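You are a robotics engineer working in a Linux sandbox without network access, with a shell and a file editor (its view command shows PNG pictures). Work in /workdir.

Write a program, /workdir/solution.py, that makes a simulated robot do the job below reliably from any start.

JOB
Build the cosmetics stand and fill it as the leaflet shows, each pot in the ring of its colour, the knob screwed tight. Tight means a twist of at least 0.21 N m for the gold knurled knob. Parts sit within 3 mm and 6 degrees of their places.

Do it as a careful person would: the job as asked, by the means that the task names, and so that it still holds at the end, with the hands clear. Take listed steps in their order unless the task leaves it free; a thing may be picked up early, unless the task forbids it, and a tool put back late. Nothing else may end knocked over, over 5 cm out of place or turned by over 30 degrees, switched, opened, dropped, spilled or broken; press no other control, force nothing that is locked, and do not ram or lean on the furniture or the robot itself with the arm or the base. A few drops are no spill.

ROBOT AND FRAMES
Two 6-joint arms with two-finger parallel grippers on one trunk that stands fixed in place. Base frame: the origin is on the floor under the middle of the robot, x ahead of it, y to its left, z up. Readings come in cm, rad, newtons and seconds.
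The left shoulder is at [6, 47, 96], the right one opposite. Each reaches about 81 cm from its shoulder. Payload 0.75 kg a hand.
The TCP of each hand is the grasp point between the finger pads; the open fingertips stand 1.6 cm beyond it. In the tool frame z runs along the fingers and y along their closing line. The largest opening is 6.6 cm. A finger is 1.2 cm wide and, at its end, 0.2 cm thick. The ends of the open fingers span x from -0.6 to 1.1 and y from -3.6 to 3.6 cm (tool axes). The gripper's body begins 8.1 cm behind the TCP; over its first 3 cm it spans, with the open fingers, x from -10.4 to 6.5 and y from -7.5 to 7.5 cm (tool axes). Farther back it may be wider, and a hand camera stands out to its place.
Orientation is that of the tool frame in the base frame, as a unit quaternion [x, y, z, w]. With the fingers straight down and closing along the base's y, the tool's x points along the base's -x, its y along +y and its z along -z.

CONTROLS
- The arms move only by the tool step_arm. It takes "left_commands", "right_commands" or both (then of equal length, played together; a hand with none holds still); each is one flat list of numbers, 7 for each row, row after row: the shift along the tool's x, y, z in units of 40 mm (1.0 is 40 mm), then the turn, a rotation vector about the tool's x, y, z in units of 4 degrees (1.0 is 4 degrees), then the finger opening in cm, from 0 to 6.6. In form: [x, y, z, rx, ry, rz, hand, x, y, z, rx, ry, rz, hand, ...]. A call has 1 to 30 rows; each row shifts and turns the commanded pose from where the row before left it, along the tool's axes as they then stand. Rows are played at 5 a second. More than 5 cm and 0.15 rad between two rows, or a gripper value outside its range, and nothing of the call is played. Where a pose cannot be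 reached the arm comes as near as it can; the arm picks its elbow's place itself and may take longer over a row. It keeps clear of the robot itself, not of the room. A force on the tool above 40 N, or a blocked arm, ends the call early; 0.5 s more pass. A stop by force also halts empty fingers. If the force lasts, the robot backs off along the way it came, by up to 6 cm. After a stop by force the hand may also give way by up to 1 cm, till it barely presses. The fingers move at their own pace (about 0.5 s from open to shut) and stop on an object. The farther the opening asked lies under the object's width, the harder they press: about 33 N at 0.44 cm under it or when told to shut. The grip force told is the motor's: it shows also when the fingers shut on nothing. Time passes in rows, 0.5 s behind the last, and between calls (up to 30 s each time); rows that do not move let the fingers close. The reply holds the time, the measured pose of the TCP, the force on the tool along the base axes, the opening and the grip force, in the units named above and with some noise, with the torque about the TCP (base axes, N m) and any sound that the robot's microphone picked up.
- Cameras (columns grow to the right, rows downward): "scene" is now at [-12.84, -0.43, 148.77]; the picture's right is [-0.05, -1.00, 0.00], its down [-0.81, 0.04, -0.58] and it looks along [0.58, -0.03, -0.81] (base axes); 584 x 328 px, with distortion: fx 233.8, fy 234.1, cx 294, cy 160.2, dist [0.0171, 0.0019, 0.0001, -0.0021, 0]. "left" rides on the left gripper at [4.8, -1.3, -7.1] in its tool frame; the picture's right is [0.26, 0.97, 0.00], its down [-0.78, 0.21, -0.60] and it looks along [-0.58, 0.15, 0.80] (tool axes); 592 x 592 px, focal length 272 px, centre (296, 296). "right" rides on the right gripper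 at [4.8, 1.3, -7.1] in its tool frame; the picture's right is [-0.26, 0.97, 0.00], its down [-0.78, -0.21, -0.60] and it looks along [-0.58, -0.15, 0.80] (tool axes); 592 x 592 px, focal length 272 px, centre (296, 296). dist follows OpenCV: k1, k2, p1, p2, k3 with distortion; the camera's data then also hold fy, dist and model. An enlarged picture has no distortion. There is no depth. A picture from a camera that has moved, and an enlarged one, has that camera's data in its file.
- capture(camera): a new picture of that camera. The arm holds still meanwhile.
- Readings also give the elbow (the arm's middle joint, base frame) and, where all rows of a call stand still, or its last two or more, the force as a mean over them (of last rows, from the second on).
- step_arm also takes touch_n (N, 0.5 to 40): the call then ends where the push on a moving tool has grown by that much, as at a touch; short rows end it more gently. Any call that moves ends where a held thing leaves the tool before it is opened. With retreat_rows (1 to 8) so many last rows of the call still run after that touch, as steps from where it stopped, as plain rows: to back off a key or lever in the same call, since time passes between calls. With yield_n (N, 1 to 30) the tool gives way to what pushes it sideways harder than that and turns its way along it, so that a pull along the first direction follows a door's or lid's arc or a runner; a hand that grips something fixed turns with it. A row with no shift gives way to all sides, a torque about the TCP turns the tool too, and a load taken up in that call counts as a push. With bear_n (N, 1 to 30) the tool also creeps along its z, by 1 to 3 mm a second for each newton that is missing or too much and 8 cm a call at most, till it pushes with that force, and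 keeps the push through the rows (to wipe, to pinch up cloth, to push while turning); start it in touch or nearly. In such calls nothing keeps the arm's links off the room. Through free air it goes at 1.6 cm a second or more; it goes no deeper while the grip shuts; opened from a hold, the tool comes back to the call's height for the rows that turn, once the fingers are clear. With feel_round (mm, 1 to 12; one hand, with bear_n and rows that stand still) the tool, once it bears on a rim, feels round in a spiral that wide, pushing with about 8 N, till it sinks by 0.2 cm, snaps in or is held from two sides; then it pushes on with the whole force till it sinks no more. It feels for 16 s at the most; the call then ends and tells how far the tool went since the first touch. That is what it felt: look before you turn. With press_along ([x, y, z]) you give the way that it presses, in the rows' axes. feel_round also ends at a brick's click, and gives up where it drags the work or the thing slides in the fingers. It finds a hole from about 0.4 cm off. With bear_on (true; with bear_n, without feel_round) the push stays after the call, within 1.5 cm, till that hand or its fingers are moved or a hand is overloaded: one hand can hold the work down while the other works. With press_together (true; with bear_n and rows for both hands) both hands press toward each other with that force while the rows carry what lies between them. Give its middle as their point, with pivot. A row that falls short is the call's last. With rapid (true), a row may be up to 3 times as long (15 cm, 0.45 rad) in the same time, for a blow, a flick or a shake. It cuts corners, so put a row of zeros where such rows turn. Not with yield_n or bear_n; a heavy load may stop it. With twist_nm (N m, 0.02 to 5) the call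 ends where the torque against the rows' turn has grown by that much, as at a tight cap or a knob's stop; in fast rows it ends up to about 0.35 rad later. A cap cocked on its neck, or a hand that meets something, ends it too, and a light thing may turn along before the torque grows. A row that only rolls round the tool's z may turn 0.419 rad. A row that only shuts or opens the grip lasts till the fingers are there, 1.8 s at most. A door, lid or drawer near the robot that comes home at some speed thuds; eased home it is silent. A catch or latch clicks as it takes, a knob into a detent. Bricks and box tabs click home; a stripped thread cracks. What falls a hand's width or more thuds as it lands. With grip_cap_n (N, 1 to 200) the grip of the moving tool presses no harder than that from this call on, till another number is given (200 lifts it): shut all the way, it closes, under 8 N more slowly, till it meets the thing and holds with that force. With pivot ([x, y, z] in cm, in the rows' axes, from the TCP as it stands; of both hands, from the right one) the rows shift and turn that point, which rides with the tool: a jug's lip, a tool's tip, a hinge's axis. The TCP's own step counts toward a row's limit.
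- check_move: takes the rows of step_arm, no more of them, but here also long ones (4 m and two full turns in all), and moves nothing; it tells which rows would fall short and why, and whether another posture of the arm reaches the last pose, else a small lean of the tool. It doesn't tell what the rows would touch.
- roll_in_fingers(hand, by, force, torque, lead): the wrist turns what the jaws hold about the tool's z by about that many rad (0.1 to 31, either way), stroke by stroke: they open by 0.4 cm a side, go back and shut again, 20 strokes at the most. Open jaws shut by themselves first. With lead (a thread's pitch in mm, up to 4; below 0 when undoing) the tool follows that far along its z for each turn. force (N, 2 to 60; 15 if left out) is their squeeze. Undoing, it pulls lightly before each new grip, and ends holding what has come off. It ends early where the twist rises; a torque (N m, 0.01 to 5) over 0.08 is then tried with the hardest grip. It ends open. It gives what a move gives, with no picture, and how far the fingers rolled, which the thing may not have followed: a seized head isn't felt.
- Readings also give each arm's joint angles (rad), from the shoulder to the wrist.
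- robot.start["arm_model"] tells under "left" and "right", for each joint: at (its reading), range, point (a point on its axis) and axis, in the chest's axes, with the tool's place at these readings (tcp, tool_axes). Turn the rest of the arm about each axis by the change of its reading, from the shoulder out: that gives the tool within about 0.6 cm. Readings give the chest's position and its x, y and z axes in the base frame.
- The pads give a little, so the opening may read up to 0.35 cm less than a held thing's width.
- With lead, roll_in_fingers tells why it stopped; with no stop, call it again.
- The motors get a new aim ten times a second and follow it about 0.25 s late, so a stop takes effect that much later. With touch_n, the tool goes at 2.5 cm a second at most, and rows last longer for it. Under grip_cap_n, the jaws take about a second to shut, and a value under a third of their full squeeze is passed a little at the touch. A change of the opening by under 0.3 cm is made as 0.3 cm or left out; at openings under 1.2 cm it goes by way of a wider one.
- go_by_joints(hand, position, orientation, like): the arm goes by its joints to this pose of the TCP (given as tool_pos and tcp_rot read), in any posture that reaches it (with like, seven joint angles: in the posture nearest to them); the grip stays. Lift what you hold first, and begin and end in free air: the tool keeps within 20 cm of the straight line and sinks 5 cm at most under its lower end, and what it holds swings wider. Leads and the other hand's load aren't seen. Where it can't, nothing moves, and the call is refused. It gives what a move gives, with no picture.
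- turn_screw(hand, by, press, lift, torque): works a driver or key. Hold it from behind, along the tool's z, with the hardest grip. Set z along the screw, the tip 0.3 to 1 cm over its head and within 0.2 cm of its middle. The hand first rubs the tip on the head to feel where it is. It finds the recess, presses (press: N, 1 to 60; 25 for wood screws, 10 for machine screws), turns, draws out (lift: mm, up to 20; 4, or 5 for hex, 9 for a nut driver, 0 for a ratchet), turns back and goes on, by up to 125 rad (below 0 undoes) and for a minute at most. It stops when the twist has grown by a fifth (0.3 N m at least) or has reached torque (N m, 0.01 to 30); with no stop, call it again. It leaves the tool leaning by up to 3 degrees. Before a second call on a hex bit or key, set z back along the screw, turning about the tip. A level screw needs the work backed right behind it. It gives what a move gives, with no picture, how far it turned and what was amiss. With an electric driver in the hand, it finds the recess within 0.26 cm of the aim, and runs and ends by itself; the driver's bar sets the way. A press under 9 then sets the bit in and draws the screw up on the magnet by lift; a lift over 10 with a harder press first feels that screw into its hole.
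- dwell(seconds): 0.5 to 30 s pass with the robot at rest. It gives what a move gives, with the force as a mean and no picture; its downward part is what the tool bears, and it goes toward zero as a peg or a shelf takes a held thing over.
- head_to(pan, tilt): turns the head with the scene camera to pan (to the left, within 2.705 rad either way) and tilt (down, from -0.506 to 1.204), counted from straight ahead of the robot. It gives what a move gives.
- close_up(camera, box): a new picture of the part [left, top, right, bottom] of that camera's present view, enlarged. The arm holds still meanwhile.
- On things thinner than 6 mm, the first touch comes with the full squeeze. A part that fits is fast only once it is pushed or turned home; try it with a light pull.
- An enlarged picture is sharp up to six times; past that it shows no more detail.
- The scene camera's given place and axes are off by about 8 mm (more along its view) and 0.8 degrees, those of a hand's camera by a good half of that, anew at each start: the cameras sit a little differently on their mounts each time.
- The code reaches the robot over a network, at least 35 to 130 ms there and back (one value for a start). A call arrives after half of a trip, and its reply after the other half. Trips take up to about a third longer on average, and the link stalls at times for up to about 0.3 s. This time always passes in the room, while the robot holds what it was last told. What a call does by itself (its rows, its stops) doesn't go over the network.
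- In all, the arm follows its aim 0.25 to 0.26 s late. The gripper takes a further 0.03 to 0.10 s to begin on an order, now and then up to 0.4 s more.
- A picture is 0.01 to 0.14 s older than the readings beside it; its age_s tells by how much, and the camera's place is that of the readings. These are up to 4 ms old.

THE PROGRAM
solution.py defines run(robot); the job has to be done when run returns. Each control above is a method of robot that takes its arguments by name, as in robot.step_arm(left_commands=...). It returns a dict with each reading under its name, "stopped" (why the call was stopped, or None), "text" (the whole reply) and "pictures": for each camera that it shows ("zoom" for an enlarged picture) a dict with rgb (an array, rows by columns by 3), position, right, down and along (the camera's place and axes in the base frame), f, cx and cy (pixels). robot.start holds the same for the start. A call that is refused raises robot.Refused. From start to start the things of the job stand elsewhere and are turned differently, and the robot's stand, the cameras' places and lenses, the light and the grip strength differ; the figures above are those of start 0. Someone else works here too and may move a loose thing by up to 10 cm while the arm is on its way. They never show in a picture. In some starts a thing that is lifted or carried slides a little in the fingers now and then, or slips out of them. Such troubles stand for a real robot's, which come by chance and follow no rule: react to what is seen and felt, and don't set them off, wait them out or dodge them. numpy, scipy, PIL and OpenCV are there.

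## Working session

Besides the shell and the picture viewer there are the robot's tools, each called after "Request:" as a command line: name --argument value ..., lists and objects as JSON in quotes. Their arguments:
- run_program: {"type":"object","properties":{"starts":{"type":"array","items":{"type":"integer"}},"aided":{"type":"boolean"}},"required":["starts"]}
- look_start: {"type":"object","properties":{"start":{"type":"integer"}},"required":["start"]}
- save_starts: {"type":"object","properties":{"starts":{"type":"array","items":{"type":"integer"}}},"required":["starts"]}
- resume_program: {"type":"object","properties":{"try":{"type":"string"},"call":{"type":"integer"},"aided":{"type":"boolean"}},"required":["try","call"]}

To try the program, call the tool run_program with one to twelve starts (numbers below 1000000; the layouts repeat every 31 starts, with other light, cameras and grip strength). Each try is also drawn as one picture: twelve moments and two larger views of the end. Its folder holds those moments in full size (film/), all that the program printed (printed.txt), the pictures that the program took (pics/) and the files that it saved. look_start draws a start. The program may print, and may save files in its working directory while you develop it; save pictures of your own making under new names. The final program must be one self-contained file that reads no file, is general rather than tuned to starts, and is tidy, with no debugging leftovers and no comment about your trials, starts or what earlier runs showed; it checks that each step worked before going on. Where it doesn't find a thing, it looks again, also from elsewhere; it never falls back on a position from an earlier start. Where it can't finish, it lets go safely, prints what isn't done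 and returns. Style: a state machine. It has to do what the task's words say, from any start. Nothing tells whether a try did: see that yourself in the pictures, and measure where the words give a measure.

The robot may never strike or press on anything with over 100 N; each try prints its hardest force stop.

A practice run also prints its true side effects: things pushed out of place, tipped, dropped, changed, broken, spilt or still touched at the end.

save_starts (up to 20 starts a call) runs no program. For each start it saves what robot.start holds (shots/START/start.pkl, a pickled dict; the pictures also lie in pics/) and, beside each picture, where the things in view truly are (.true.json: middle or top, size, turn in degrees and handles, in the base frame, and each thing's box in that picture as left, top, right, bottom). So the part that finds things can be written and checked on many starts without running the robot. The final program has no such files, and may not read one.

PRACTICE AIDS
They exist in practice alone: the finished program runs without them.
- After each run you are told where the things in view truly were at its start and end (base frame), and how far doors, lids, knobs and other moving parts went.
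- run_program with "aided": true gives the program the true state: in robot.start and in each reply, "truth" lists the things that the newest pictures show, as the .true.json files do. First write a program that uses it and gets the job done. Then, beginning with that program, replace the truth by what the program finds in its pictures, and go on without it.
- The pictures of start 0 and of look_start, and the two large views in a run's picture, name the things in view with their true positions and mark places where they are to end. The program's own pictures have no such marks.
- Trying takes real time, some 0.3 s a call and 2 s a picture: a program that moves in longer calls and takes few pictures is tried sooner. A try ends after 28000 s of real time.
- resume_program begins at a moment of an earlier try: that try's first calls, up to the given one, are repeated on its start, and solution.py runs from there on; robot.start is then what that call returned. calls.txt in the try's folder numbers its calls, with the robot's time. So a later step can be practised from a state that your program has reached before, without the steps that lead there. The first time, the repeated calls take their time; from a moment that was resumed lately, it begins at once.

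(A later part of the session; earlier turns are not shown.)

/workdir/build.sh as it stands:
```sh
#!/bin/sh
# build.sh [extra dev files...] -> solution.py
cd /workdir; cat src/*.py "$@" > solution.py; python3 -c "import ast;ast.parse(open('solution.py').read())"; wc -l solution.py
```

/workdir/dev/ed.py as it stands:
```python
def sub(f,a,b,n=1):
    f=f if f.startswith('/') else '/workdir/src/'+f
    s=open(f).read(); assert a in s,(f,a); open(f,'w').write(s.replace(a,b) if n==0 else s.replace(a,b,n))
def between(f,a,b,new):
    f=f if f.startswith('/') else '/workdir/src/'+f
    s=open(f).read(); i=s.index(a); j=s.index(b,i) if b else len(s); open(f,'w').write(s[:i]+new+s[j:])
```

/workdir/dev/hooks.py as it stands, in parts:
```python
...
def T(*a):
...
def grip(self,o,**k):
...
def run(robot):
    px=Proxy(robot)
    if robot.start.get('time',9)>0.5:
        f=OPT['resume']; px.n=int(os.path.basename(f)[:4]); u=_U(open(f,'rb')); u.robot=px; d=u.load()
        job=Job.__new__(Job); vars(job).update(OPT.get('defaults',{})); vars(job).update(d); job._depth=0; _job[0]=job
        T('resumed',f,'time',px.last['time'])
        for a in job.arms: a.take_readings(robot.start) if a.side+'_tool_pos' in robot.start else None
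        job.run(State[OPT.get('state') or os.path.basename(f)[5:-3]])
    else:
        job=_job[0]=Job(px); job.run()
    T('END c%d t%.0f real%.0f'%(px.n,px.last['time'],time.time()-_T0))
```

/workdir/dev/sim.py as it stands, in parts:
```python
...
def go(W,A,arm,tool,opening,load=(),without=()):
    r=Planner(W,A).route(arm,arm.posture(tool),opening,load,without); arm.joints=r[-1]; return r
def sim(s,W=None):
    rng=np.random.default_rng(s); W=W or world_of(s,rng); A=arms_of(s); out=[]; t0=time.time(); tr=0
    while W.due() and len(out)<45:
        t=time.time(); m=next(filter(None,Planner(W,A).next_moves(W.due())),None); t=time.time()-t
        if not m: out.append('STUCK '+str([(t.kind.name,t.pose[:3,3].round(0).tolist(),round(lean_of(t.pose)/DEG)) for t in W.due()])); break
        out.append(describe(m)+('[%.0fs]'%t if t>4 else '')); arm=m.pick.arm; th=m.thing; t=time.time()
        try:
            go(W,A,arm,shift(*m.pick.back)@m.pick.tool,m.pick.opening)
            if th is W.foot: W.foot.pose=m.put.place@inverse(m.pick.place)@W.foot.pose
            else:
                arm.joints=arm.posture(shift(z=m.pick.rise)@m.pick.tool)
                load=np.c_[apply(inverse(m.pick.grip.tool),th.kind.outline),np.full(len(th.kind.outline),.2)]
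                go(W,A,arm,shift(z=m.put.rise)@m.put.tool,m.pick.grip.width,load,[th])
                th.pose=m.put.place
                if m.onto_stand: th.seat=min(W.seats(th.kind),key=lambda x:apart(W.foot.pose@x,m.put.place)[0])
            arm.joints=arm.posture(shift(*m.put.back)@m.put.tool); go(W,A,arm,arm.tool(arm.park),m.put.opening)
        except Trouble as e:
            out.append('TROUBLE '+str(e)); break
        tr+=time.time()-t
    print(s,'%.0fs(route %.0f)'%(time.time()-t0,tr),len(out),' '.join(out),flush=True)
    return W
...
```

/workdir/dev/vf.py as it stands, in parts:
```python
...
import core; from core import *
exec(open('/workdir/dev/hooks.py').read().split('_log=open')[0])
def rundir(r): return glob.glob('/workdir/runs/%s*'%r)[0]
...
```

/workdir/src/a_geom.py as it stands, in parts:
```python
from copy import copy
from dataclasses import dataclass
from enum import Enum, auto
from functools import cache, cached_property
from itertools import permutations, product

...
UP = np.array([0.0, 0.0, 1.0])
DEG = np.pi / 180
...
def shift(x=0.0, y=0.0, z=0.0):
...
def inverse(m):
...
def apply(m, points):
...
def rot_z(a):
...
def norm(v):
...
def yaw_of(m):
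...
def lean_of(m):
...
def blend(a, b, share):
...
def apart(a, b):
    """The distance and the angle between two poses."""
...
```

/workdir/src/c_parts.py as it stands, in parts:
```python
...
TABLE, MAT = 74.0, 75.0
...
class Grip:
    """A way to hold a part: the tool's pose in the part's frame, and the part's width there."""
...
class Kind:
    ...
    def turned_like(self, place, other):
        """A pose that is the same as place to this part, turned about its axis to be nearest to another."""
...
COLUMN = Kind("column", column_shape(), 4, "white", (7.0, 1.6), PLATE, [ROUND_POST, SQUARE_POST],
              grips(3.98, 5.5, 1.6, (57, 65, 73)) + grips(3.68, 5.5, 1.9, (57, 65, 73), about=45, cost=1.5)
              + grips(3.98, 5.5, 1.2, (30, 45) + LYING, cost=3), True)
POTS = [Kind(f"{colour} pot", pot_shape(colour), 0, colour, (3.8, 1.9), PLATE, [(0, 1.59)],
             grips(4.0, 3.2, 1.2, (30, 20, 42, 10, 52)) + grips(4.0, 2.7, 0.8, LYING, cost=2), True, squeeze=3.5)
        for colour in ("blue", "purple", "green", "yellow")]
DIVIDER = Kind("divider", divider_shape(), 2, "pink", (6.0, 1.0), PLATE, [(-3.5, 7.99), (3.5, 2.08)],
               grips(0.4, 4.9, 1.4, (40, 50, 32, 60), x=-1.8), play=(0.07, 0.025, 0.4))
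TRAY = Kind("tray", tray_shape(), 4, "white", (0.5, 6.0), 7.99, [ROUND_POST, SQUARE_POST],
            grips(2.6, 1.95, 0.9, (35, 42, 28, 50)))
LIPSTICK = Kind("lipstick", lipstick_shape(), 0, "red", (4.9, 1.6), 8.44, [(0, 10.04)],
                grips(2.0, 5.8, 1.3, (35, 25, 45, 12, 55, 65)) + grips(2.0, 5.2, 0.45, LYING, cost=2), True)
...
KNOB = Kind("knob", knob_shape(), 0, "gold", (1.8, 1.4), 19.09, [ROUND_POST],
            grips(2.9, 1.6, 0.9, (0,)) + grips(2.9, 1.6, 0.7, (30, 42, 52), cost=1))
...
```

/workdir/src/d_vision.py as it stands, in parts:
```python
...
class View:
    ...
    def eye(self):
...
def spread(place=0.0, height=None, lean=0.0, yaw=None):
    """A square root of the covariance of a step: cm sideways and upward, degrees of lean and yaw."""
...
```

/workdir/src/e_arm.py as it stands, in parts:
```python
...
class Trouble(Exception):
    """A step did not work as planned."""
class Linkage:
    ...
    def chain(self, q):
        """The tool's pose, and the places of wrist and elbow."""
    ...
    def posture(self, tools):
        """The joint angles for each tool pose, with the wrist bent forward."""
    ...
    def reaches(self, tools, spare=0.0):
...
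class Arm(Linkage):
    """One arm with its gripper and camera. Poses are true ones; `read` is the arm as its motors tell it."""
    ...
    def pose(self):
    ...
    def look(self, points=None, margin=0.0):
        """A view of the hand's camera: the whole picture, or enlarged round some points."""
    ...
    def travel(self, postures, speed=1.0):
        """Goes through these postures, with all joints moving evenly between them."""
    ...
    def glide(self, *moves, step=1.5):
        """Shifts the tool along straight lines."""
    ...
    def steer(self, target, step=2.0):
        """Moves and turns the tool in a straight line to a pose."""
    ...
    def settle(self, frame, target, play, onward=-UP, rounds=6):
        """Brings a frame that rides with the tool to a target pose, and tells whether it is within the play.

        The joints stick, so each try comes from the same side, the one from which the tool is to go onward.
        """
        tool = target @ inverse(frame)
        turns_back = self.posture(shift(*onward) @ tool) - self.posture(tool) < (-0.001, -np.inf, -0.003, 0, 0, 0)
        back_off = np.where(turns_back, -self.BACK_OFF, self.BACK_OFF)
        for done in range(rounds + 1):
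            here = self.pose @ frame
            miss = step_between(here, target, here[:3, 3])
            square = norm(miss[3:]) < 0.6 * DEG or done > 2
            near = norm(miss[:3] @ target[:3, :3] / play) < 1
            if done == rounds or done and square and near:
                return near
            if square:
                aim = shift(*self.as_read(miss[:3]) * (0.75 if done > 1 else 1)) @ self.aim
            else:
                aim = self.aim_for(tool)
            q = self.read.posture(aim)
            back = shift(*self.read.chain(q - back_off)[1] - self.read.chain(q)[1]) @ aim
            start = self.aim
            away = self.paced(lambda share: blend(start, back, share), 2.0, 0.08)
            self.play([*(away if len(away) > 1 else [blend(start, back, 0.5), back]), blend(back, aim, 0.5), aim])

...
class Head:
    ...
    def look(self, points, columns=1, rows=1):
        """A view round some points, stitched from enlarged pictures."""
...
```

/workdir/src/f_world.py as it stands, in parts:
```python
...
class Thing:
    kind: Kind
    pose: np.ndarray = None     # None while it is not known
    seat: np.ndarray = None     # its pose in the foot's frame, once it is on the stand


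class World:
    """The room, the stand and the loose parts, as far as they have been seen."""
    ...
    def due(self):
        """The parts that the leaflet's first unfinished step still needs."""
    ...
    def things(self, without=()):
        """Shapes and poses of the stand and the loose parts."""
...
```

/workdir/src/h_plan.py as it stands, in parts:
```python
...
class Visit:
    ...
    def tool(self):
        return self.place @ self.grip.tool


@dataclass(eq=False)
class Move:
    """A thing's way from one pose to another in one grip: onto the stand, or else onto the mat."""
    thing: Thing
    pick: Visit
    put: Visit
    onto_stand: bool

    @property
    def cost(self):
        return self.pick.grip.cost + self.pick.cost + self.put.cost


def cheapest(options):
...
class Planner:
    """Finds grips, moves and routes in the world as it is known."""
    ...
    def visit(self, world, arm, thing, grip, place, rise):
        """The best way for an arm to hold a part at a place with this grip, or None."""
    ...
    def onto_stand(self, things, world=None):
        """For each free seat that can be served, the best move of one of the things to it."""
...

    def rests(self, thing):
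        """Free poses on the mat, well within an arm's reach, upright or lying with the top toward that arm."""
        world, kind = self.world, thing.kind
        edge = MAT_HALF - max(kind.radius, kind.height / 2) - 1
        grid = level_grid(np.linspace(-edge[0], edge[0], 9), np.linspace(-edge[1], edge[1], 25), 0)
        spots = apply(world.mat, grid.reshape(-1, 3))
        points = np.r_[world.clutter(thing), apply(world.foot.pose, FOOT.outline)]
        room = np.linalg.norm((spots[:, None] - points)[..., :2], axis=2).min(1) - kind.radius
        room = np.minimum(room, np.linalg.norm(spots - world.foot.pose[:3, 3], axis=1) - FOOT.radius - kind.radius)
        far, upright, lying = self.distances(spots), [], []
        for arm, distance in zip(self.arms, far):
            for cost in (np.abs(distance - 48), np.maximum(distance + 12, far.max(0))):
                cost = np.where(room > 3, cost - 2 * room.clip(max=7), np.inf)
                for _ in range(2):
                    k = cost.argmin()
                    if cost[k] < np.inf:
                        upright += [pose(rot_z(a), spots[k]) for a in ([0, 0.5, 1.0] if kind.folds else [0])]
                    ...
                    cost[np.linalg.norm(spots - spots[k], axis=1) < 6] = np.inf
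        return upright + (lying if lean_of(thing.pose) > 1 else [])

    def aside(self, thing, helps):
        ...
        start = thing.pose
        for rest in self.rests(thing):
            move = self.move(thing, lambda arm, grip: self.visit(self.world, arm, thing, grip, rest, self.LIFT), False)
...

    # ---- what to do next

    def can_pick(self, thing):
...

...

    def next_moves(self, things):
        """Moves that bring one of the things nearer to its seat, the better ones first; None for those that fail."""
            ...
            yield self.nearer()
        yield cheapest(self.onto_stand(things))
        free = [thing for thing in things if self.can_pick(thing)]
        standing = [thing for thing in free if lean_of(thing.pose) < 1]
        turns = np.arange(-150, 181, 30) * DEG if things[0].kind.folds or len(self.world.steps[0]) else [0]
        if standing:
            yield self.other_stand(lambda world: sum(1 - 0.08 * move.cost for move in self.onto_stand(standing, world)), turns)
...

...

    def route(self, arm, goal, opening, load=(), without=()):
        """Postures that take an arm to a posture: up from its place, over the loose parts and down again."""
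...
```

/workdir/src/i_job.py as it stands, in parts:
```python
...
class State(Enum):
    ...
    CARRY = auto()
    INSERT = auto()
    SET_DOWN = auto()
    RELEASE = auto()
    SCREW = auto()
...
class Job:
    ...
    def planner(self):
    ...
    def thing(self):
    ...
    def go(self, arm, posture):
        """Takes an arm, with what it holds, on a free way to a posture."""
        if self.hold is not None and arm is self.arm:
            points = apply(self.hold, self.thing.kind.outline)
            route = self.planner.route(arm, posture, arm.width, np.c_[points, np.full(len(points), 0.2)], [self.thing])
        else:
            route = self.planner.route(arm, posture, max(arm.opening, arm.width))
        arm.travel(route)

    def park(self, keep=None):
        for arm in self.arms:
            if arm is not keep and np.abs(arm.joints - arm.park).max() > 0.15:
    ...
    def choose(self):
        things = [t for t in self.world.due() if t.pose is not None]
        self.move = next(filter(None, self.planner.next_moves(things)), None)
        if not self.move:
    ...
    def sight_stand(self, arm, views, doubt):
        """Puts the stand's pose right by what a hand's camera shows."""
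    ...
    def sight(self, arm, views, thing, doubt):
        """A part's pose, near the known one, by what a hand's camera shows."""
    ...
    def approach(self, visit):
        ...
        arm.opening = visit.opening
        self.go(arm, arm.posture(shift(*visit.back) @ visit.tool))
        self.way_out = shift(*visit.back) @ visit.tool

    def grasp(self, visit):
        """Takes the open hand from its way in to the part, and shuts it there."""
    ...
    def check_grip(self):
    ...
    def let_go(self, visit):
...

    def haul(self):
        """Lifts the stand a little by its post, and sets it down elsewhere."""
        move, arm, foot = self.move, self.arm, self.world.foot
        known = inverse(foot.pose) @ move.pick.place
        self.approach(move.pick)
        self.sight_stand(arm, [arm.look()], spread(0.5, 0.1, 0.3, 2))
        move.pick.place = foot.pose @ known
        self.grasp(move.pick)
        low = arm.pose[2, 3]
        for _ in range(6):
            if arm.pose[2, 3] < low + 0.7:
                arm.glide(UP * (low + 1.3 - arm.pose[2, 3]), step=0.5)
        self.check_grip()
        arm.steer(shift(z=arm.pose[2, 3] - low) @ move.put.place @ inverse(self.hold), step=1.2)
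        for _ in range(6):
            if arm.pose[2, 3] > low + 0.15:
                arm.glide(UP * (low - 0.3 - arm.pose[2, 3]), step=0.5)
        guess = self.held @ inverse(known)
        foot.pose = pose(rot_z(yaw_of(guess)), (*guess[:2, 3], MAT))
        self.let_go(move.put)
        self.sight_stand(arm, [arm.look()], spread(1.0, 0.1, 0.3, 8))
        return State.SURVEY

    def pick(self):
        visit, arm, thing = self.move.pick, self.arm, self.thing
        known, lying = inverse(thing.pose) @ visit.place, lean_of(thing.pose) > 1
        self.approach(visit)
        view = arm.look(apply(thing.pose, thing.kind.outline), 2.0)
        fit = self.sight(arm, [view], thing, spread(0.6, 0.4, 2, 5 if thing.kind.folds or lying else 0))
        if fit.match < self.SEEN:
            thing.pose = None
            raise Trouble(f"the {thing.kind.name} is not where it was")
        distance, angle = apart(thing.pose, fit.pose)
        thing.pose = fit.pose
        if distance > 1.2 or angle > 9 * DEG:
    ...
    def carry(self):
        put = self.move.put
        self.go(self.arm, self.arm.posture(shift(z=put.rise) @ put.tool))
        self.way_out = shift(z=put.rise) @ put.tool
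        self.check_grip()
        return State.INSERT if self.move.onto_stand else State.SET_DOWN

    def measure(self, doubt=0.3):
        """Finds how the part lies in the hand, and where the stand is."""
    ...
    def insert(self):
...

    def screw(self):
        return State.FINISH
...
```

```bash
cd /workdir && python3 - <<'E'
import sys; sys.path.insert(0,'dev')
from ed import *
f='h_plan.py'
between(f,'    def route(self',None,'''    def route(self, arm, start, goal, opening, thing=None, hold=None):
        """Postures that take an arm, with a thing that it may hold, up from its place, over the parts and down again."""
        solids = self.solids(arm, self.world, thing)
        above = solids + [(World.LAYER, self.world.mat)]
        load = np.insert(apply(hold, thing.kind.outline), 3, 0.2, axis=1) if thing else ()

        def length(*postures):
            return np.linalg.norm(np.diff(postures, axis=0) * (60, 60, 40, 20, 25, 15), axis=1).sum()

        def gap(a, b, among):
            return self.gap(arm, np.linspace(a, b, int(length(a, b) / 2.5) + 2), opening, among, load)

        def ways_up(q, shifts):
            tool, least, found = arm.tool(q), min(gap(q, q, solids) - 0.2, self.ROUTE_GAP), []
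            for move in shifts:
                raised = shift(*rot_z(q[0]) @ move) @ tool
                p = arm.posture(raised)
                if (not any(move) or arm.reaches(raised)) and gap(p, p, above) > self.ROUTE_GAP:
                    found.append((p, cache(lambda p=p: gap(q, p, solids) > least)))
            return found

        for shifts in (((0, -3, -8), (0,), (0, 4, 8, 13, 19, 26)), ((0, -5, -14), (-8, 0, 8), (0, 7, 15))):
            ends = product(ways_up(start, product(*shifts)), ways_up(goal, product(*shifts)))
            routes = [([start, a, *via, b, goal], free_a, free_b)
                      for (a, free_a), (b, free_b) in ends for via in ([], [arm.park])]
            for postures, free_a, free_b in sorted(routes, key=lambda route: length(*route[0])):
                over = zip(postures[1:-2], postures[2:-1])
                if free_a() and free_b() and all(gap(a, b, above) > self.ROUTE_GAP for a, b in over):
                    return [b for a, b in zip(postures, postures[1:]) if length(a, b) > 0.1] or [goal]
        return None

    def has_routes(self, move):
        """Whether the arm finds its ways to a move's start, and on from there."""
        pick, put, arm = move.pick, move.put, move.pick.arm
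        near, lifted, gate = arm.posture(np.array([pick.near, pick.above, put.above]))
        return bool(self.route(arm, arm.park, near, pick.opening) and (
            move.thing is self.world.foot
            or self.route(arm, lifted, gate, pick.grip.width, move.thing, inverse(pick.grip.tool))))

    def next_move(self, things):
        return next((move for move in self.next_moves(things) if move and self.has_routes(move)), None)
''')
sub(f,'''        return self.place @ self.grip.tool

''','''        return self.place @ self.grip.tool

    @property
    def near(self):
        return shift(*self.back) @ self.tool

    @property
    def above(self):
        return shift(z=self.rise) @ self.tool

''')
sub(f,'yield cheapest(self.onto_stand(things))','yield from sorted(self.onto_stand(things), key=lambda move: move.cost)')
sub(f,"        turns = np.arange(-150, 181, 30) * DEG if things[0].kind.folds or len(self.world.steps[0]) else [0]\n","        turns = np.arange(-150, 181, 30) * DEG if things[0].kind.folds or things[0].kind in (*POTS, LIPSTICK) else [0]\n")
f='i_job.py'
between(f,'''        if self.hold is not None and arm is self.arm:''','''    def park(''','''        if self.hold is not None and arm is self.arm:
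            route = self.planner.route(arm, arm.joints, posture, arm.width, self.thing, self.hold)
        else:
            route = self.planner.route(arm, arm.joints, posture, max(arm.opening, arm.width))
        if not route:
            raise Trouble(f"there is no free way for the {arm.side} arm")
        arm.travel(route)

''')
sub(f,'next(filter(None, self.planner.next_moves(things)), None)','self.planner.next_move(things)')
sub(f,'''        self.go(arm, arm.posture(shift(*visit.back) @ visit.tool))
        self.way_out = shift(*visit.back) @ visit.tool
''','''        self.go(arm, arm.posture(visit.near))
        self.way_out = visit.near
''')
sub(f,'''        put = self.move.put
        self.go(self.arm, self.arm.posture(shift(z=put.rise) @ put.tool))
        self.way_out = shift(z=put.rise) @ put.tool
''','''        self.go(self.arm, self.arm.posture(self.move.put.above))
        self.way_out = self.move.put.above
''')
f='/workdir/dev/sim.py'
between(f,'def go(','def sim(','''def go(W,A,arm,tool,opening):
    r=Planner(W,A).route(arm,arm.joints,arm.posture(tool),opening)
    if not r: raise Trouble('no way')
''')
sub(f,'next(filter(None,Planner(W,A).next_moves(W.due())),None)','Planner(W,A).next_move(W.due())')
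between(f,'            go(W,A,arm,shift(*m.pick.back)','            if th is W.foot','')
between(f,'                arm.joints=arm.posture(shift(z=m.pick.rise)','                th.pose=m.put.place','')
sub(f,'th.pose=m.put.place','th.pose=shift(z=-th.kind.drop*m.onto_stand)@m.put.place')
E
./build.sh dev/hooks.py; cd dev; (timeout 280 python3 sim.py 0 1 2 4 & timeout 280 python3 sim.py 3 5 6 7; wait)
```

```text
2159 solution.py
0 25s(route 2) 25 col:r65/3.8 yel:r30/0.1 blu:r42/3.5 HAULl(44,-1 -90) pur:r30/1.1 gre:r30/1.7 div:r32/2.0 div:r32/3.8 ASIDE-lip:r25/0.4 HAULr(44,-1 -105) div:r32/1.9 HAULr(44,-1 -60) div:r40/1.9 tra:l35/3.9 lip:r35/0.8 lip:r35/1.1 lip:r35/1.2 HAULr(44,-4 +0)[6s] lip:r25/3.8 spa:r35/0.5 dis:l28/5.4 was:l30/5.8 HAULr(44,-17 +0) ASIDE-kno:r30/2.5 kno:r0/0.3
3 26s(route 2) 23 HAULr(36,1 +0) col:r57/2.4 blu:r30/1.5 pur:r30/2.0 yel:r42/2.5 HAULr(29,-5 +0)[9s] gre:r20/3.4 div:r32/2.5 HAULl(33,7 +120) div:r40/2.1 div:r32/3.1 ASIDE-lip:r25/1.6 HAULl(33,7 +90) div:r32/3.1 tra:l28/4.0 lip:l35/0.5 lip:r35/1.0 lip:r35/1.2 lip:r35/1.3 spa:l35/1.3 dis:l20/4.6 was:l20/4.3 kno:l0/0.5
1 18s(route 1) 23 col:l57/2.8 yel:r30/0.5 blu:r42/3.9 HAULl(39,0 +90)[4s] gre:r30/1.2 pur:r30/2.0 div:r40/1.8 div:r40/2.1 HAULl(39,0 -105) div:r32/2.4 ASIDE-lip:l45/3.1 HAULr(39,0 -30) div:r40/2.6 tra:l28/3.7 lip:l35/0.1 lip:l35/0.6 lip:r35/0.6 lip:l35/1.6 spa:l35/1.3 dis:l28/4.7 was:l20/4.4 HAULl(39,9 +0) kno:l0/2.1
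5 22s(route 1) 24 col:l57/2.7 yel:r30/0.1 pur:r30/2.3 blu:r30/3.6 HAULr(44,-11 +30)[4s] gre:r30/3.5 div:r40/1.9 HAULr(44,-11 +30) div:r40/1.9 div:r32/2.1 HAULr(44,-11 +90) div:r32/4.0 HAULr(44,-1 +0) tra:l35/4.0 lip:r35/0.5 lip:r35/1.1 lip:r35/1.8 lip:r35/3.6 spa:r35/0.4 dis:l28/5.0 was:l20/4.9 HAULr(44,-17 +0) ASIDE-kno:r30/2.5 kno:r0/0.3
2 15s(route 1) 13 HAULl(43,1 +0) col:l57/2.4 pur:r30/1.1 yel:l30/1.5 blu:r30/1.7 ASIDE-gre:r42/3.7 HAULl(39,-5 -60)[5s] gre:r30/1.9 div:r40/1.9 div:r32/2.1 HAULr(39,-12 +90) div:r32/2.6 STUCK [('divider', [55.0, -21.0, 75.0], 0)]
6 21s(route 1) 18 HAULl(39,-0 +0) col:l57/2.6 yel:r30/1.1 blu:r30/1.5 pur:r30/1.8 ASIDE-gre:r52/3.5 gre:l30/1.7 div:r40/1.9 div:r40/2.0 HAULr(39,-0 -105) div:r32/2.0 HAULl(39,-0 -30) div:r40/2.8 tra:l35/3.8 lip:r35/0.8 lip:r35/1.2 lip:r35/1.6 STUCK [('lipstick', [33.0, -38.0, 75.0], 90)]
4 14s(route 1) 10 HAULl(40,3 +0) col:l57/2.5 blu:r30/1.3 pur:r30/1.6 yel:r30/1.9 HAULr(39,-12 +0)[7s] gre:r20/4.3 div:r40/2.3 div:r32/2.3 STUCK [('divider', [55.0, -9.0, 75.0], 0), ('divider', [55.0, -13.0, 75.0], 0)]
7 28s(route 2) 22 HAULr(35,-1 +0) col:l57/2.5 yel:l30/1.7 blu:r30/1.8 pur:r30/1.8 HAULr(34,-8 +0)[8s] gre:r30/3.6 div:r32/2.4 HAULr(34,-8 +120) div:r40/2.3 div:r32/2.6 div:r32/3.3 tra:l35/3.6 lip:r25/0.6 lip:r25/1.1 lip:r35/1.6 lip:r35/1.9 spa:l35/1.5 dis:l28/5.1 was:l30/5.5 ASIDE-kno:r30/2.3 kno:r0/0.4
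```

Request:
run_program --starts '[0]'

```text
start 0: the program ran to its end; ended at 444 s after 314 calls; force stops 0; side effects: none; picture: runs/017_start0/film.png
truly, at the start (base frame, cm): cream stand foot middle [53.0, 0.8, 85.3], turned -90.0 degrees; grooved cream column middle [33.5, -10.9, 77.5], turned -56.0 degrees; small green pot middle [42.1, -43.9, 76.1], turned -174.0 degrees; pink divider middle [60.0, -14.2, 78.0], turned 0.0 degrees; red lipstick middle [34.4, -23.0, 77.6], turned -51.0 degrees; small blue pot middle [39.8, -32.1, 77.1], turned -166.0 degrees; pink divider middle [60.0, -18.2, 78.0], turned 0.0 degrees; red lipstick middle [53.4, -21.6, 78.6], turned 158.0 degrees; small yellow pot middle [37.0, 1.3, 77.1], turned 24.0 degrees; pink divider middle [60.0, -22.2, 78.0], turned 0.0 degrees; red lipstick middle [62.3, -41.4, 77.6], turned 100.0 degrees; small purple pot middle [50.0, -28.5, 77.1], turned -101.0 degrees; pink divider middle [60.0, -26.2, 78.0], turned 0.0 degrees; red lipstick middle [42.0, -21.3, 78.6], turned -35.0 degrees; cream lipstick tray middle [64.0, 33.4, 76.3], turned 35.0 degrees; gold spacer middle [53.3, -11.7, 78.3], turned -80.0 degrees
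truly, at the end (base frame, cm): cream stand foot middle [45.0, -1.0, 85.3], turned -176.0 degrees; grooved cream column middle [44.9, -1.1, 79.5], turned 2.0 degrees; small green pot middle [41.1, -5.3, 78.1], turned 88.0 degrees; pink divider middle [60.0, -14.2, 78.0], turned 0.0 degrees; red lipstick middle [34.4, -23.0, 77.6], turned -51.0 degrees; small blue pot middle [49.2, -4.8, 78.1], turned 48.0 degrees; pink divider middle [60.0, -18.2, 78.0], turned 0.0 degrees; red lipstick middle [53.4, -21.6, 78.6], turned 158.0 degrees; small yellow pot middle [48.8, 3.2, 78.1], turned -48.0 degrees; pink divider middle [60.0, -22.2, 78.0], turned 0.0 degrees; red lipstick middle [62.3, -41.4, 77.6], turned 100.0 degrees; small purple pot middle [40.7, 2.8, 78.1], turned 173.0 degrees; pink divider middle [39.6, -1.3, 79.0], turned 3.0 degrees; red lipstick middle [42.0, -21.3, 78.6], turned -35.0 degrees; cream lipstick tray middle [64.0, 33.4, 76.3], turned 35.0 degrees; gold spacer middle [53.3, -11.7, 78.3], turned -80.0 degrees
release: the divider does not sit in its place
```

```bash
cd /workdir && awk '/^HAUL/{p=1} /^SURVEY/{p=0} p' runs/017_start0/trace.txt | cut -c1-170; grep -E '^PICK|settle' runs/017_start0/trace.txt | cut -c1-120; tac runs/017_start0/trace.txt | awk '{print} /^PICK/{exit}' | tac | cut -c1-170
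```

```text
HAUL c176 t248 real266 HAUL l45 to (44,-1) -90
   fit032 foot m0.89 n645 moved [0.03, 0.02, -0.0] [0.1, -0.1, 0.0] doubt mm [0.41, 0.13, 0.46]
   settle True rounds 2 miss [-0.04, 0.02, -0.0] [0.1, -0.3, 0.1]
   glide c181 [2.01, -0.56, -2.15] got [2.07, -0.45, -2.05] F [-12.0, 13.0, -0.0] w 2.36 
   glide c182 [0.29, -0.2, -0.46] got [0.28, -0.24, -0.54] F [-11.0, 14.0, -0.0] w 2.36 
   grip 0.0 -> 0.81 33.2 tool moved [0.08, -0.03, 0.03]
   glide c184 [0.0, 0.0, 1.3] got [-0.15, 0.16, 0.09] F [-12.0, 17.0, -7.0] w 0.81 
   glide c185 [0.0, 0.0, 1.21] got [0.04, -0.03, 0.73] F [-10.0, 12.0, -8.0] w 0.81 
   glide c188 [0.0, 0.0, -1.69] got [0.14, -0.07, -1.06] F [2.0, -2.0, -0.0] w 0.81 
   glide c189 [0.0, 0.0, -0.63] got [0.12, -0.15, -0.11] F [6.0, -5.0, 4.0] w 0.81 
   glide c190 [0.0, 0.0, -0.52] got [0.19, -0.04, -0.07] F [8.0, -7.0, 6.0] w 0.81 
   glide c191 [0.0, 0.0, -0.45] got [0.08, -0.04, -0.06] F [10.0, -8.0, 8.0] w 0.81 
   grip 2.4000000000000004 -> 2.39 0.0 tool moved [-0.27, 0.13, -0.63]
   glide c193 [1.27, 4.78, 5.66] got [1.25, 4.39, 3.97] F [9.0, -7.0, -3.0] w 2.39 
   fit033 foot m0.88 n671 moved [-0.55, 0.62, 0.02] [-0.1, 0.0, 3.3] doubt mm [0.12, 0.39, 0.41]
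PICK c71 t107 real98 column r65 cost 3.7 from [33.9, -11.4, 74.0] lean 0
   settle True rounds 1 miss [0.06, -0.01, 0.12] [-0.1, 0.2, 0.3]
   settle True rounds 3 miss [-0.02, -0.0, -0.38] [-0.3, 0.3, 0.1]
   settle True rounds 1 miss [0.03, 0.02, 0.32] [0.0, 0.0, 0.1]
PICK c113 t172 real172 yellow pot l30 cost 0.2 from [37.4, 0.9, 75.0] lean 0
   settle True rounds 2 miss [-0.0, -0.02, -0.01] [-0.1, 0.1, -0.2]
   settle True rounds 2 miss [0.01, 0.05, 0.07] [0.3, -0.2, -0.1]
   settle True rounds 2 miss [-0.02, -0.04, 0.01] [0.4, 0.0, -0.1]
PICK c147 t212 real218 purple pot r30 cost 0.9 from [50.7, -28.8, 75.0] lean 0
   settle True rounds 2 miss [0.01, 0.02, -0.02] [-0.2, 0.2, -0.1]
   settle True rounds 2 miss [0.03, 0.01, 0.01] [0.2, -0.1, 0.1]
   settle True rounds 2 miss [-0.04, 0.02, -0.0] [0.1, -0.3, 0.1]
PICK c201 t290 real324 green pot r30 cost 1.0 from [43.0, -44.3, 74.0] lean 0
   settle True rounds 2 miss [0.02, -0.03, 0.13] [0.1, -0.0, 0.0]
   settle True rounds 2 miss [0.01, 0.04, -0.03] [0.3, -0.2, -0.3]
   settle True rounds 5 miss [-0.0, 0.07, 0.01] [0.2, -0.2, 0.2]
   settle True rounds 2 miss [-0.02, -0.03, -0.04] [0.1, -0.2, 0.0]
PICK c241 t344 real382 blue pot r30 cost 1.8 from [40.6, -32.5, 75.0] lean 0
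   settle True rounds 2 miss [-0.08, -0.07, -0.06] [0.0, 0.0, -0.2]
   settle True rounds 2 miss [0.0, -0.06, 0.03] [-0.2, 0.1, 0.2]
PICK c271 t389 real430 divider r32 cost 2.2 from [60.6, -26.3, 75.0] lean 0
   settle True rounds 2 miss [0.04, 0.02, 0.09] [-0.3, -0.2, -0.4]
   settle True rounds 2 miss [-0.02, -0.02, -0.06] [-0.4, 0.2, -0.2]
   settle False rounds 6 miss [-0.06, -0.06, 0.06] [-0.3, 0.3, -0.4]
   settle True rounds 6 miss [-0.01, 0.02, 0.02] [-0.2, 0.2, -0.3]
PICK c271 t389 real430 divider r32 cost 2.2 from [60.6, -26.3, 75.0] lean 0
   fit056 divider m0.85 n224 moved [0.08, -0.02, -0.11] [-0.0, -0.5, 0.2] doubt mm [0.75, 0.1, 0.65]
   settle True rounds 2 miss [0.04, 0.02, 0.09] [-0.3, -0.2, -0.4]
   glide c276 [1.57, -0.0, -2.45] got [1.57, -0.06, -2.35] F [-8.0, -4.0, 4.0] w 1.95 
   glide c277 [0.27, 0.06, -0.52] got [0.26, 0.05, -0.59] F [-8.0, -4.0, 5.0] w 1.95 
   grip 0.0 -> 0.28 32.8 tool moved [0.12, 0.01, 0.07]
   glide c279 [0.0, 0.0, 5.0] got [-0.33, 0.05, 3.23] F [1.0, 1.0, -8.0] w 0.28 rel goal [18.33, -26.09, 2.11] [-0.5, 1.0, -3.4]
CARRY c279 t403 real441 
INSERT c280 t406 real445 
   fit057 divider m0.81 n327 moved [0.12, 0.04, 0.03] [0.3, 1.3, 0.3] doubt mm [0.8, 0.21, 1.03]
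   fit058 foot m0.85 n3540 moved [-0.03, 0.02, -0.02] [-0.1, 0.0, -0.0] doubt mm [0.06, 0.03, 0.07]
   fit059 column m0.89 n756 moved [-0.01, 0.01, -0.0] [-0.0, -0.0, 0.7] doubt mm [0.34, 0.06, 0.19]
   settle True rounds 2 miss [-0.02, -0.02, -0.06] [-0.4, 0.2, -0.2]
   fit060 divider m0.84 n331 moved [-0.03, 0.05, -0.05] [-0.1, 0.0, -0.0] doubt mm [0.47, 0.15, 0.53]
   fit061 foot m0.85 n3566 moved [-0.01, -0.0, 0.01] [0.0, 0.0, -0.0] doubt mm [0.06, 0.03, 0.06]
   fit062 column m0.89 n761 moved [-0.01, 0.0, -0.0] [0.0, -0.0, -0.3] doubt mm [0.4, 0.06, 0.18]
   settle False rounds 6 miss [-0.06, -0.06, 0.06] [-0.3, 0.3, -0.4]
   fit063 divider m0.83 n329 moved [-0.03, 0.04, -0.03] [-0.1, 0.1, 0.1] doubt mm [0.46, 0.15, 0.52]
   fit064 foot m0.85 n3567 moved [0.0, -0.0, -0.02] [0.0, 0.0, -0.0] doubt mm [0.06, 0.03, 0.06]
   fit065 column m0.89 n716 moved [-0.0, 0.01, -0.0] [0.0, -0.0, 0.2] doubt mm [0.4, 0.06, 0.18]
   settle True rounds 6 miss [-0.01, 0.02, 0.02] [-0.2, 0.2, -0.3]
   fit066 divider m0.85 n328 moved [-0.02, 0.05, -0.02] [-0.1, 0.2, 0.0] doubt mm [0.45, 0.15, 0.52]
   fit067 foot m0.85 n3593 moved [-0.0, 0.01, 0.01] [0.0, -0.0, 0.0] doubt mm [0.06, 0.03, 0.06]
   fit068 column m0.90 n772 moved [0.0, -0.0, 0.0] [-0.0, 0.0, -0.0] doubt mm [0.39, 0.06, 0.18]
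   glide c303 [0.01, -0.02, -1.32] got [0.08, 0.04, -1.15] F [-1.0, 0.0, 4.0] w 0.28 rel goal [0.08, 0.07, 6.53] [0.3, -0.3, -0.4]
   glide c304 [0.0, 0.0, -0.18] got [0.03, -0.02, -0.15] F [-1.0, 1.0, 4.0] w 0.28 rel goal [0.11, 0.05, 6.38] [0.3, -0.3, -0.5]
   fit069 divider m0.84 n317 moved [-0.03, 0.02, -0.05] [-0.1, 0.2, -0.0] doubt mm [0.59, 0.2, 0.69]
   fit070 foot m0.84 n3533 moved [-0.0, -0.01, -0.0] [-0.0, 0.0, 0.0] doubt mm [0.06, 0.03, 0.06]
   fit071 column m0.88 n737 moved [0.01, 0.0, -0.0] [-0.0, -0.0, -0.7] doubt mm [0.44, 0.06, 0.18]
   glide c307 [-0.04, -0.04, -3.0] got [0.03, -0.09, -2.96] F [1.0, 2.0, 4.0] w 0.28 rel goal [0.12, -0.03, 3.38] [0.3, -0.3, -0.8]
   glide c308 [-0.07, 0.01, -1.84] got [0.01, 0.02, -1.86] F [0.0, 2.0, 3.0] w 0.28 rel goal [0.14, -0.01, 1.52] [0.3, -0.3, -1.0]
   glide c309 [0.0, 0.0, -0.98] got [0.01, -0.02, -1.01] F [-0.0, -1.0, 4.0] w 0.28 rel goal [0.15, -0.05, 0.51] [0.1, -0.4, -0.9]
   glide c310 [0.0, 0.0, -0.56] got [0.03, 0.0, -0.49] F [-1.0, 1.0, 4.0] w 0.28 rel goal [0.19, -0.05, 0.02] [0.1, -0.4, -0.9]
RELEASE c310 t440 real499 
   grip 2.0 -> 1.98 0.0 tool moved [-0.04, -0.01, -0.19]
   glide c312 [-3.69, -0.28, 6.64] got [-3.75, -0.41, 5.25] F [5.0, 13.0, -6.0] w 1.98 
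   fit072 foot m0.74 n3282 moved [-0.0, -0.01, 0.01] [0.1, -0.0, 0.0] doubt mm [0.08, 0.04, 0.06]
   fit073 divider m0.95 n240 moved [0.38, -0.04, -0.25] [0.1, -0.5, -0.6] doubt mm [1.84, 0.22, 1.58]
  TROUBLE the divider does not sit in its place
RECOVER c314 t444 real504 
END c314 t444 real504
```

```bash
cd /workdir/dev && python3 vf.py 017 56 66 73 g0.7
```

```text
(no output)
```

View /workdir/v/a.png

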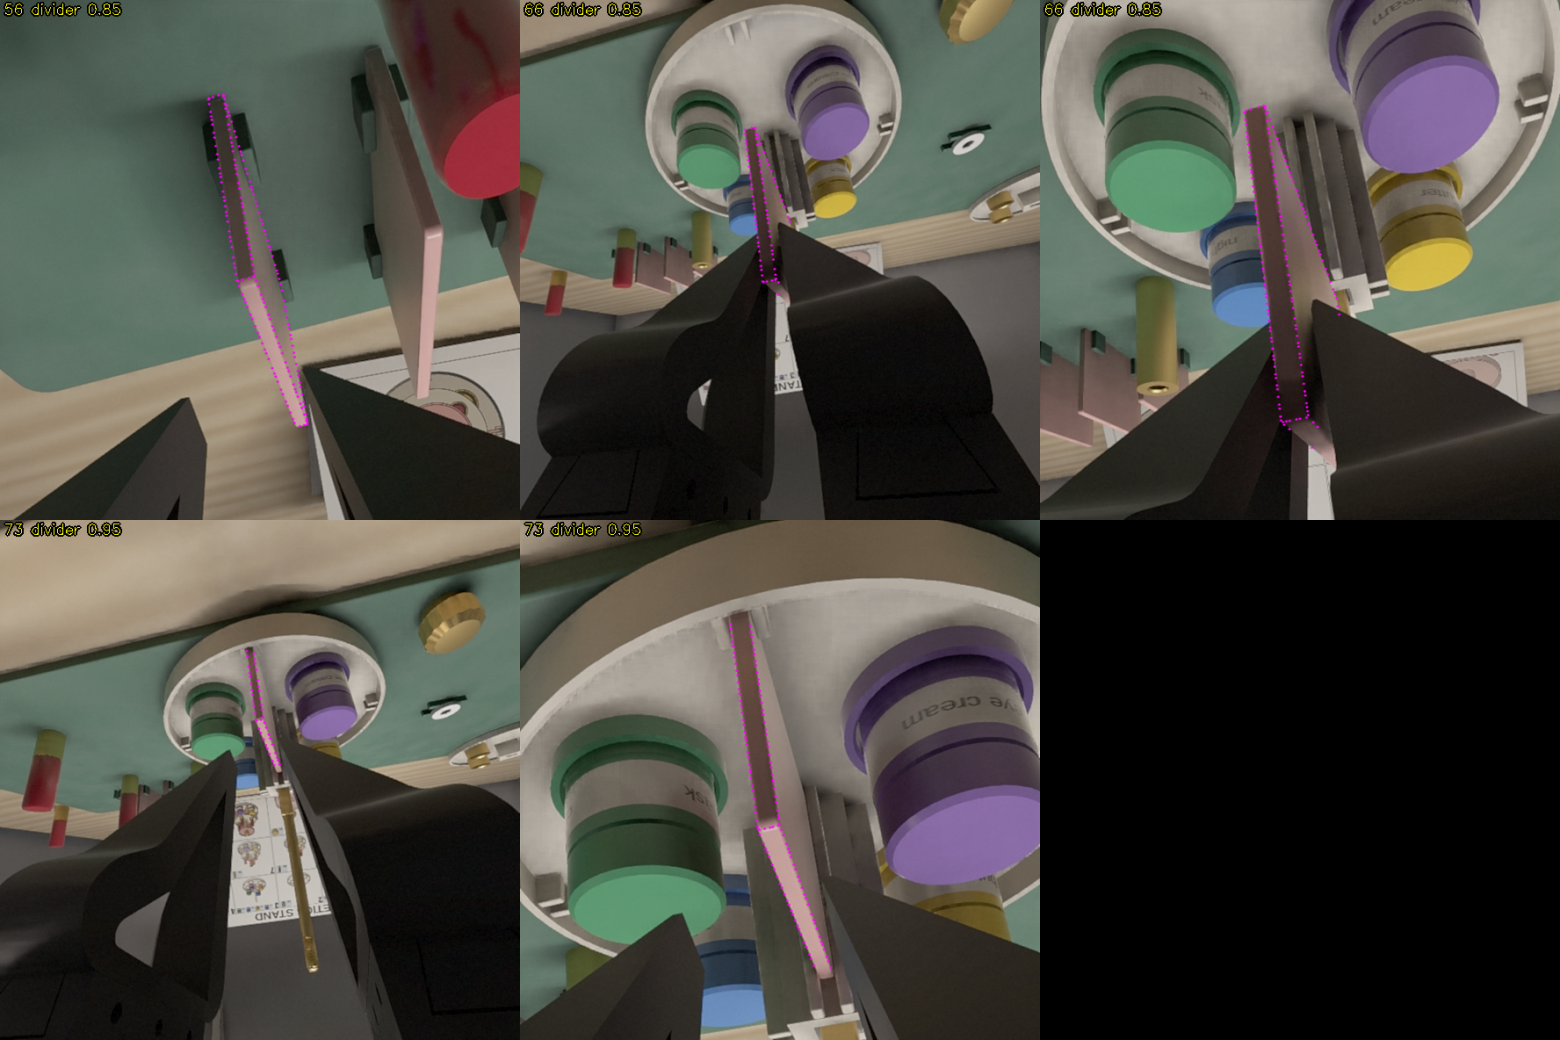

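```bash
cd /workdir && python3 - <<'E'
import sys; sys.path.insert(0,'dev')
from ed import *
f='i_job.py'
between(f,'    def haul(self):','    def pick(self):','''    def haul(self):
        """Lifts the stand a little by its post, and sets it down elsewhere."""
        move, arm, foot = self.move, self.arm, self.world.foot
        known = inverse(foot.pose) @ move.pick.place
        self.approach(move.pick)
        self.sight_stand(arm, [arm.look()], spread(0.5, 0.1, 0.3, 2))
        move.pick.place = foot.pose @ known
        self.grasp(move.pick)
        low = arm.pose[2, 3]
        for _ in range(6):
            if arm.pose[2, 3] < low + 0.6:
                arm.glide(UP * (low + 1.2 - arm.pose[2, 3]), step=0.5)
        self.check_grip()
        arm.steer(shift(z=arm.pose[2, 3] - low) @ move.put.place @ inverse(self.hold), step=1.2)
        self.bring_down(low)
        guess = self.held @ inverse(known)
        foot.pose = pose(rot_z(yaw_of(guess)), (*guess[:2, 3], MAT))
        self.let_go(move.put)
        self.sight_stand(arm, [arm.look()], spread(1.0, 0.1, 0.3, 8))
        return State.SURVEY

    def bring_down(self, height):
        """Lowers the hand to a height, or till its load stands."""
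        arm = self.arm
        arm.glide(-UP * (0.5 * Arm.SLACK + max(arm.pose[2, 3] - height - 0.5, 0)), step=0.5)
        for _ in range(8):
            before = arm.pose[2, 3]
            if before < height + 0.1:
                return
            arm.glide(-UP * 0.4, step=0.3)
            if before - arm.pose[2, 3] < 0.15 and before < height + 0.8:
                return

''')
between(f,'    def measure(self','    def screw(self):','''    def measure(self, doubt):
        """Finds how the part lies in the hand, and where the stand is."""
        arm, thing = self.arm, self.thing
        points = apply(self.held, thing.kind.outline)
        views = [arm.look(), arm.look(np.r_[points, points - UP * 2], 0.5)]
        thing.pose = self.held
        for wide in (doubt, 1.0):
            fit = self.sight(arm, views, thing, spread(wide, wide, 12 * wide))
            if fit.match > self.SEEN:
                break
        else:
            raise Trouble(f"the {thing.kind.name} is not to be seen in the hand")
        thing.pose, self.hold = fit.pose, inverse(arm.pose) @ fit.pose
        if self.move.onto_stand:
            self.sight_stand(arm, views, spread(doubt, 0.1, 0.2, 4 * doubt))
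            for host in self.world.parts:
                if (host.kind, thing.kind) in ((COLUMN, DIVIDER), (TRAY, LIPSTICK)):
                    self.sight_seat(arm, views, host, host.seat, spread(0.05, 0, 0, 1))

    def sight_seat(self, arm, views, thing, seat, doubt):
        """Puts a part on the stand, as near to a seat as the views show it."""
        foot = self.world.foot.pose
        thing.seat, thing.pose = None, foot @ seat
        fit = self.sight(arm, views, thing, doubt)
        found = inverse(foot) @ fit.pose if fit.match > self.SEEN else seat
        thing.seat = pose(rot_z(yaw_of(found)), (*found[:2, 3], seat[2, 3]))
        return fit

    def seat(self):
        """The seat that the held part is to take, in the foot's frame."""
        wanted = inverse(self.world.foot.pose) @ self.move.put.place
        return min(self.world.seats(self.thing.kind), key=lambda seat: apart(seat, wanted)[0])

    def goal(self):
        """The pose that the held part is to take."""
        place = self.world.foot.pose @ self.seat() if self.move.onto_stand else self.move.put.place
        return self.thing.kind.turned_like(place, self.held)

    def height(self):
        """How far the held part is over its goal."""
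        return (self.held - self.goal())[2, 3]

    def lead(self, x):
        """A frame in the part at x along its seat, and its goal, which leaves that end of the part some room."""
        goal = self.goal()
        frame = inverse(goal) @ self.world.foot.pose @ self.seat() @ shift(x) if x else np.eye(4)
        return frame, goal @ frame @ shift(-0.1 * np.sign(x))

    def aside(self, x):
        """The level shift that brings the held part's point at x over its goal."""
        frame, goal = self.lead(x)
        return (goal - self.held @ frame)[:3, 3] * (1, 1, 0)

    def lower(self, height, step, x=0.0):
        """Takes the held part down to a height over its goal, and tells whether it gets there."""
        while self.height() > height + 0.1:
            before = self.height()
            down = min(before - height + 0.05, 3.0)
            self.arm.glide(self.aside(x) * 0.7 * (down > 1.5) - UP * down, step=step)
            if before - self.height() < 0.6 * down - 0.1:
                return self.height() < height + 0.2
        return True

    def line_up(self, x, height):
        """Holds the part squarely over its goal, by its point at x."""
        kind = self.thing.kind
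        for _ in range(4):
            frame, goal = self.lead(x)
            self.arm.settle(self.hold @ frame, shift(z=height) @ goal, kind.play)
            self.measure(0.1)
            frame, goal = self.lead(x)
            miss = inverse(shift(z=height) @ goal) @ self.held @ frame
            if norm(miss[:3, 3] / kind.play) < 1.4 and lean_of(miss) < 1.5 * DEG:
                return

    def enter(self, x, top, free):
        """Brings the held part into a guide that begins this high over its seat; free is whether it is in none yet."""
        kind, inside = self.thing.kind, max(top - 0.6, self.thing.kind.drop)
        for _ in range(5):
            if free:
                self.line_up(x, top + 0.7)
            elif not self.lower(top + 0.4, 1.0, x):
                break
            if self.lower(inside, 0.3, x):
                self.measure(0.15)
                if self.height() < inside + 0.25 and apart(self.held, self.goal())[1] < 4 * DEG:
                    return
            self.arm.glide(UP * (top + 1.2 - self.height() + Arm.SLACK), step=0.7)
            self.measure(0.3)
            if not free:
                self.arm.glide(self.aside(x) * 1.5 - UP * Arm.SLACK)
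        raise Trouble(f"the {kind.name} does not go in")

    def insert(self):
        kind = self.thing.kind
        self.measure(0.3)
        distance, angle = apart(self.hold, inverse(self.move.put.grip.tool))
        if distance > 0.6 or angle > 5 * DEG:
            return State.REPLAN
        if kind is KNOB:
            return State.SCREW
        for number, (x, mouth) in enumerate(kind.mouths):
            self.enter(x, mouth - kind.level, number == 0)
        if not (self.lower(kind.drop + 0.5, 1.0, x) and self.lower(kind.drop, 0.3, x)):
            raise Trouble(f"the {kind.name} sticks on its way down")
        return State.RELEASE

    def replan(self):
        """Finds a goal for the part as it lies in the hand: its seat, or else a place on the mat."""
        move, self.way_out = self.move, None
        self.thing.pose = self.held
        grip = Grip(inverse(self.hold), move.pick.grip.width, 0.0)
        self.move = self.planner.from_hand(move, grip, self.thing.failures[move.pick.grip] < 2) or move
        if self.move is move:
            raise Trouble(f"there is no place for the {self.thing.kind.name}")
        return State.CARRY

    def set_down(self):
        self.measure(0.3)
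        self.arm.settle(self.hold, shift(z=1.0) @ self.goal(), (0.5, 0.5, 0.4), rounds=3)
        self.lower(-0.05, 0.4)
        return State.RELEASE

    def release(self):
        """Lets the part go, and looks whether it stays where it should."""
        arm, thing, onto_stand = self.arm, self.thing, self.move.onto_stand
        seat, thing.pose = onto_stand and self.seat(), self.goal()
        self.let_go(self.move.put)
        views = [arm.look(), arm.look(apply(thing.pose, thing.kind.outline), 1.0)]
        if onto_stand:
            self.sight_stand(arm, views, spread(0.3, 0.1, 0.2, 1.5))
        yaw = 4 * bool(thing.kind.folds)
        loose = self.sight(arm, views, thing, spread(0.3, 0.3, 3, yaw))
        if onto_stand:
            fit = self.sight_seat(arm, views, thing, seat, spread(0.15, 0.04, 0.5, yaw))
            distance, angle = apart(seat, thing.seat)
            if fit.match > max(self.SEEN, loose.match - 0.1) and distance < 0.27 and angle < 5 * DEG:
                return State.SURVEY
        thing.seat, thing.pose = None, loose.pose if loose.match > self.SEEN else None
        if onto_stand or thing.pose is None:
            raise Trouble(f"the {thing.kind.name} is not in its place")
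        return State.SURVEY

''')
sub(f,'''    INSERT = auto()
''','''    INSERT = auto()
    REPLAN = auto()
''')
sub('f_world.py','''    seat: np.ndarray = None     # its pose in the foot's frame, once it is on the stand
''','''    seat: np.ndarray = None     # its pose in the foot's frame, once it is on the stand
    failures: Counter = field(default_factory=Counter)    # how often each grip has not worked
''')
sub('a_geom.py','from copy import copy\nfrom dataclasses import dataclass\n','from collections import Counter\nfrom copy import copy\nfrom dataclasses import dataclass, field\n')
f='h_plan.py'
sub(f,'''        return self.pick.grip.cost + self.pick.cost + self.put.cost''','''        return self.pick.grip.cost + 2 * self.thing.failures[self.pick.grip] + self.pick.cost + self.put.cost''')
sub(f,'''    # ---- what to do next
''','''    def from_hand(self, move, grip, may_seat):
        """A new goal for a part that is held in this grip: a seat if it may have one, or else a place on the mat."""
        world, thing, arm = self.world, move.thing, move.pick.arm
        seats = world.seats(thing.kind) if may_seat and thing in world.due() else []
        options = [(put, True) for put in [cheapest(self.put(world, arm, thing, grip, seat) for seat in seats)]]
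        rests = chain([] if thing.kind.can_lie else [move.pick.place], self.rests(thing, True), [move.pick.place])
        for put, onto_stand in chain(options, ((self.visit(world, arm, thing, grip, r, self.LIFT), False) for r in rests)):
            if put and self.route(arm, arm.joints, arm.posture(put.above), grip.width, thing, inverse(grip.tool)):
                return Move(thing, move.pick, put, onto_stand)
        return None

    # ---- what to do next
''')
sub(f,'def rests(self, thing):','def rests(self, thing, may_lie):')
sub(f,'(lying if lean_of(thing.pose) > 1 else [])','(lying if may_lie and kind.can_lie else [])')
sub(f,'for rest in self.rests(thing):','for rest in self.rests(thing, lean_of(thing.pose) > 1):')
sub('a_geom.py','import permutations, product','import chain, permutations, product')
sub('e_arm.py','blend(back, aim, 0.5), aim])','blend(back, aim, 0.5), aim, aim])')
f='/workdir/dev/hooks.py'
sub(f,"        T('resumed'","        for t in job.world.parts+[job.world.foot]: vars(t).setdefault('failures',Counter())\n        T('resumed'")
E
ls runs/017_start0/snap | tail -5; echo "OPT=dict(resume='/workdir/runs/017_start0/snap/0310_RELEASE.pk')" > dev/opt.py; ./build.sh dev/hooks.py; cat > dev/tr.sh <<'E'
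#!/bin/sh
# tr.sh RUN [pattern]: short trace
f=$(ls -d /workdir/runs/$1*/trace.txt | head -1); grep -E "${2:-^PICK|^HAUL|TROUBLE|^END|^REPLAN|^SEARCH}" $f | cut -c1-170
E
chmod +x dev/tr.sh
```

```text
0271_PICK.pk
0279_CARRY.pk
0280_INSERT.pk
0310_RELEASE.pk
0314_RECOVER.pk
2216 solution.py
```

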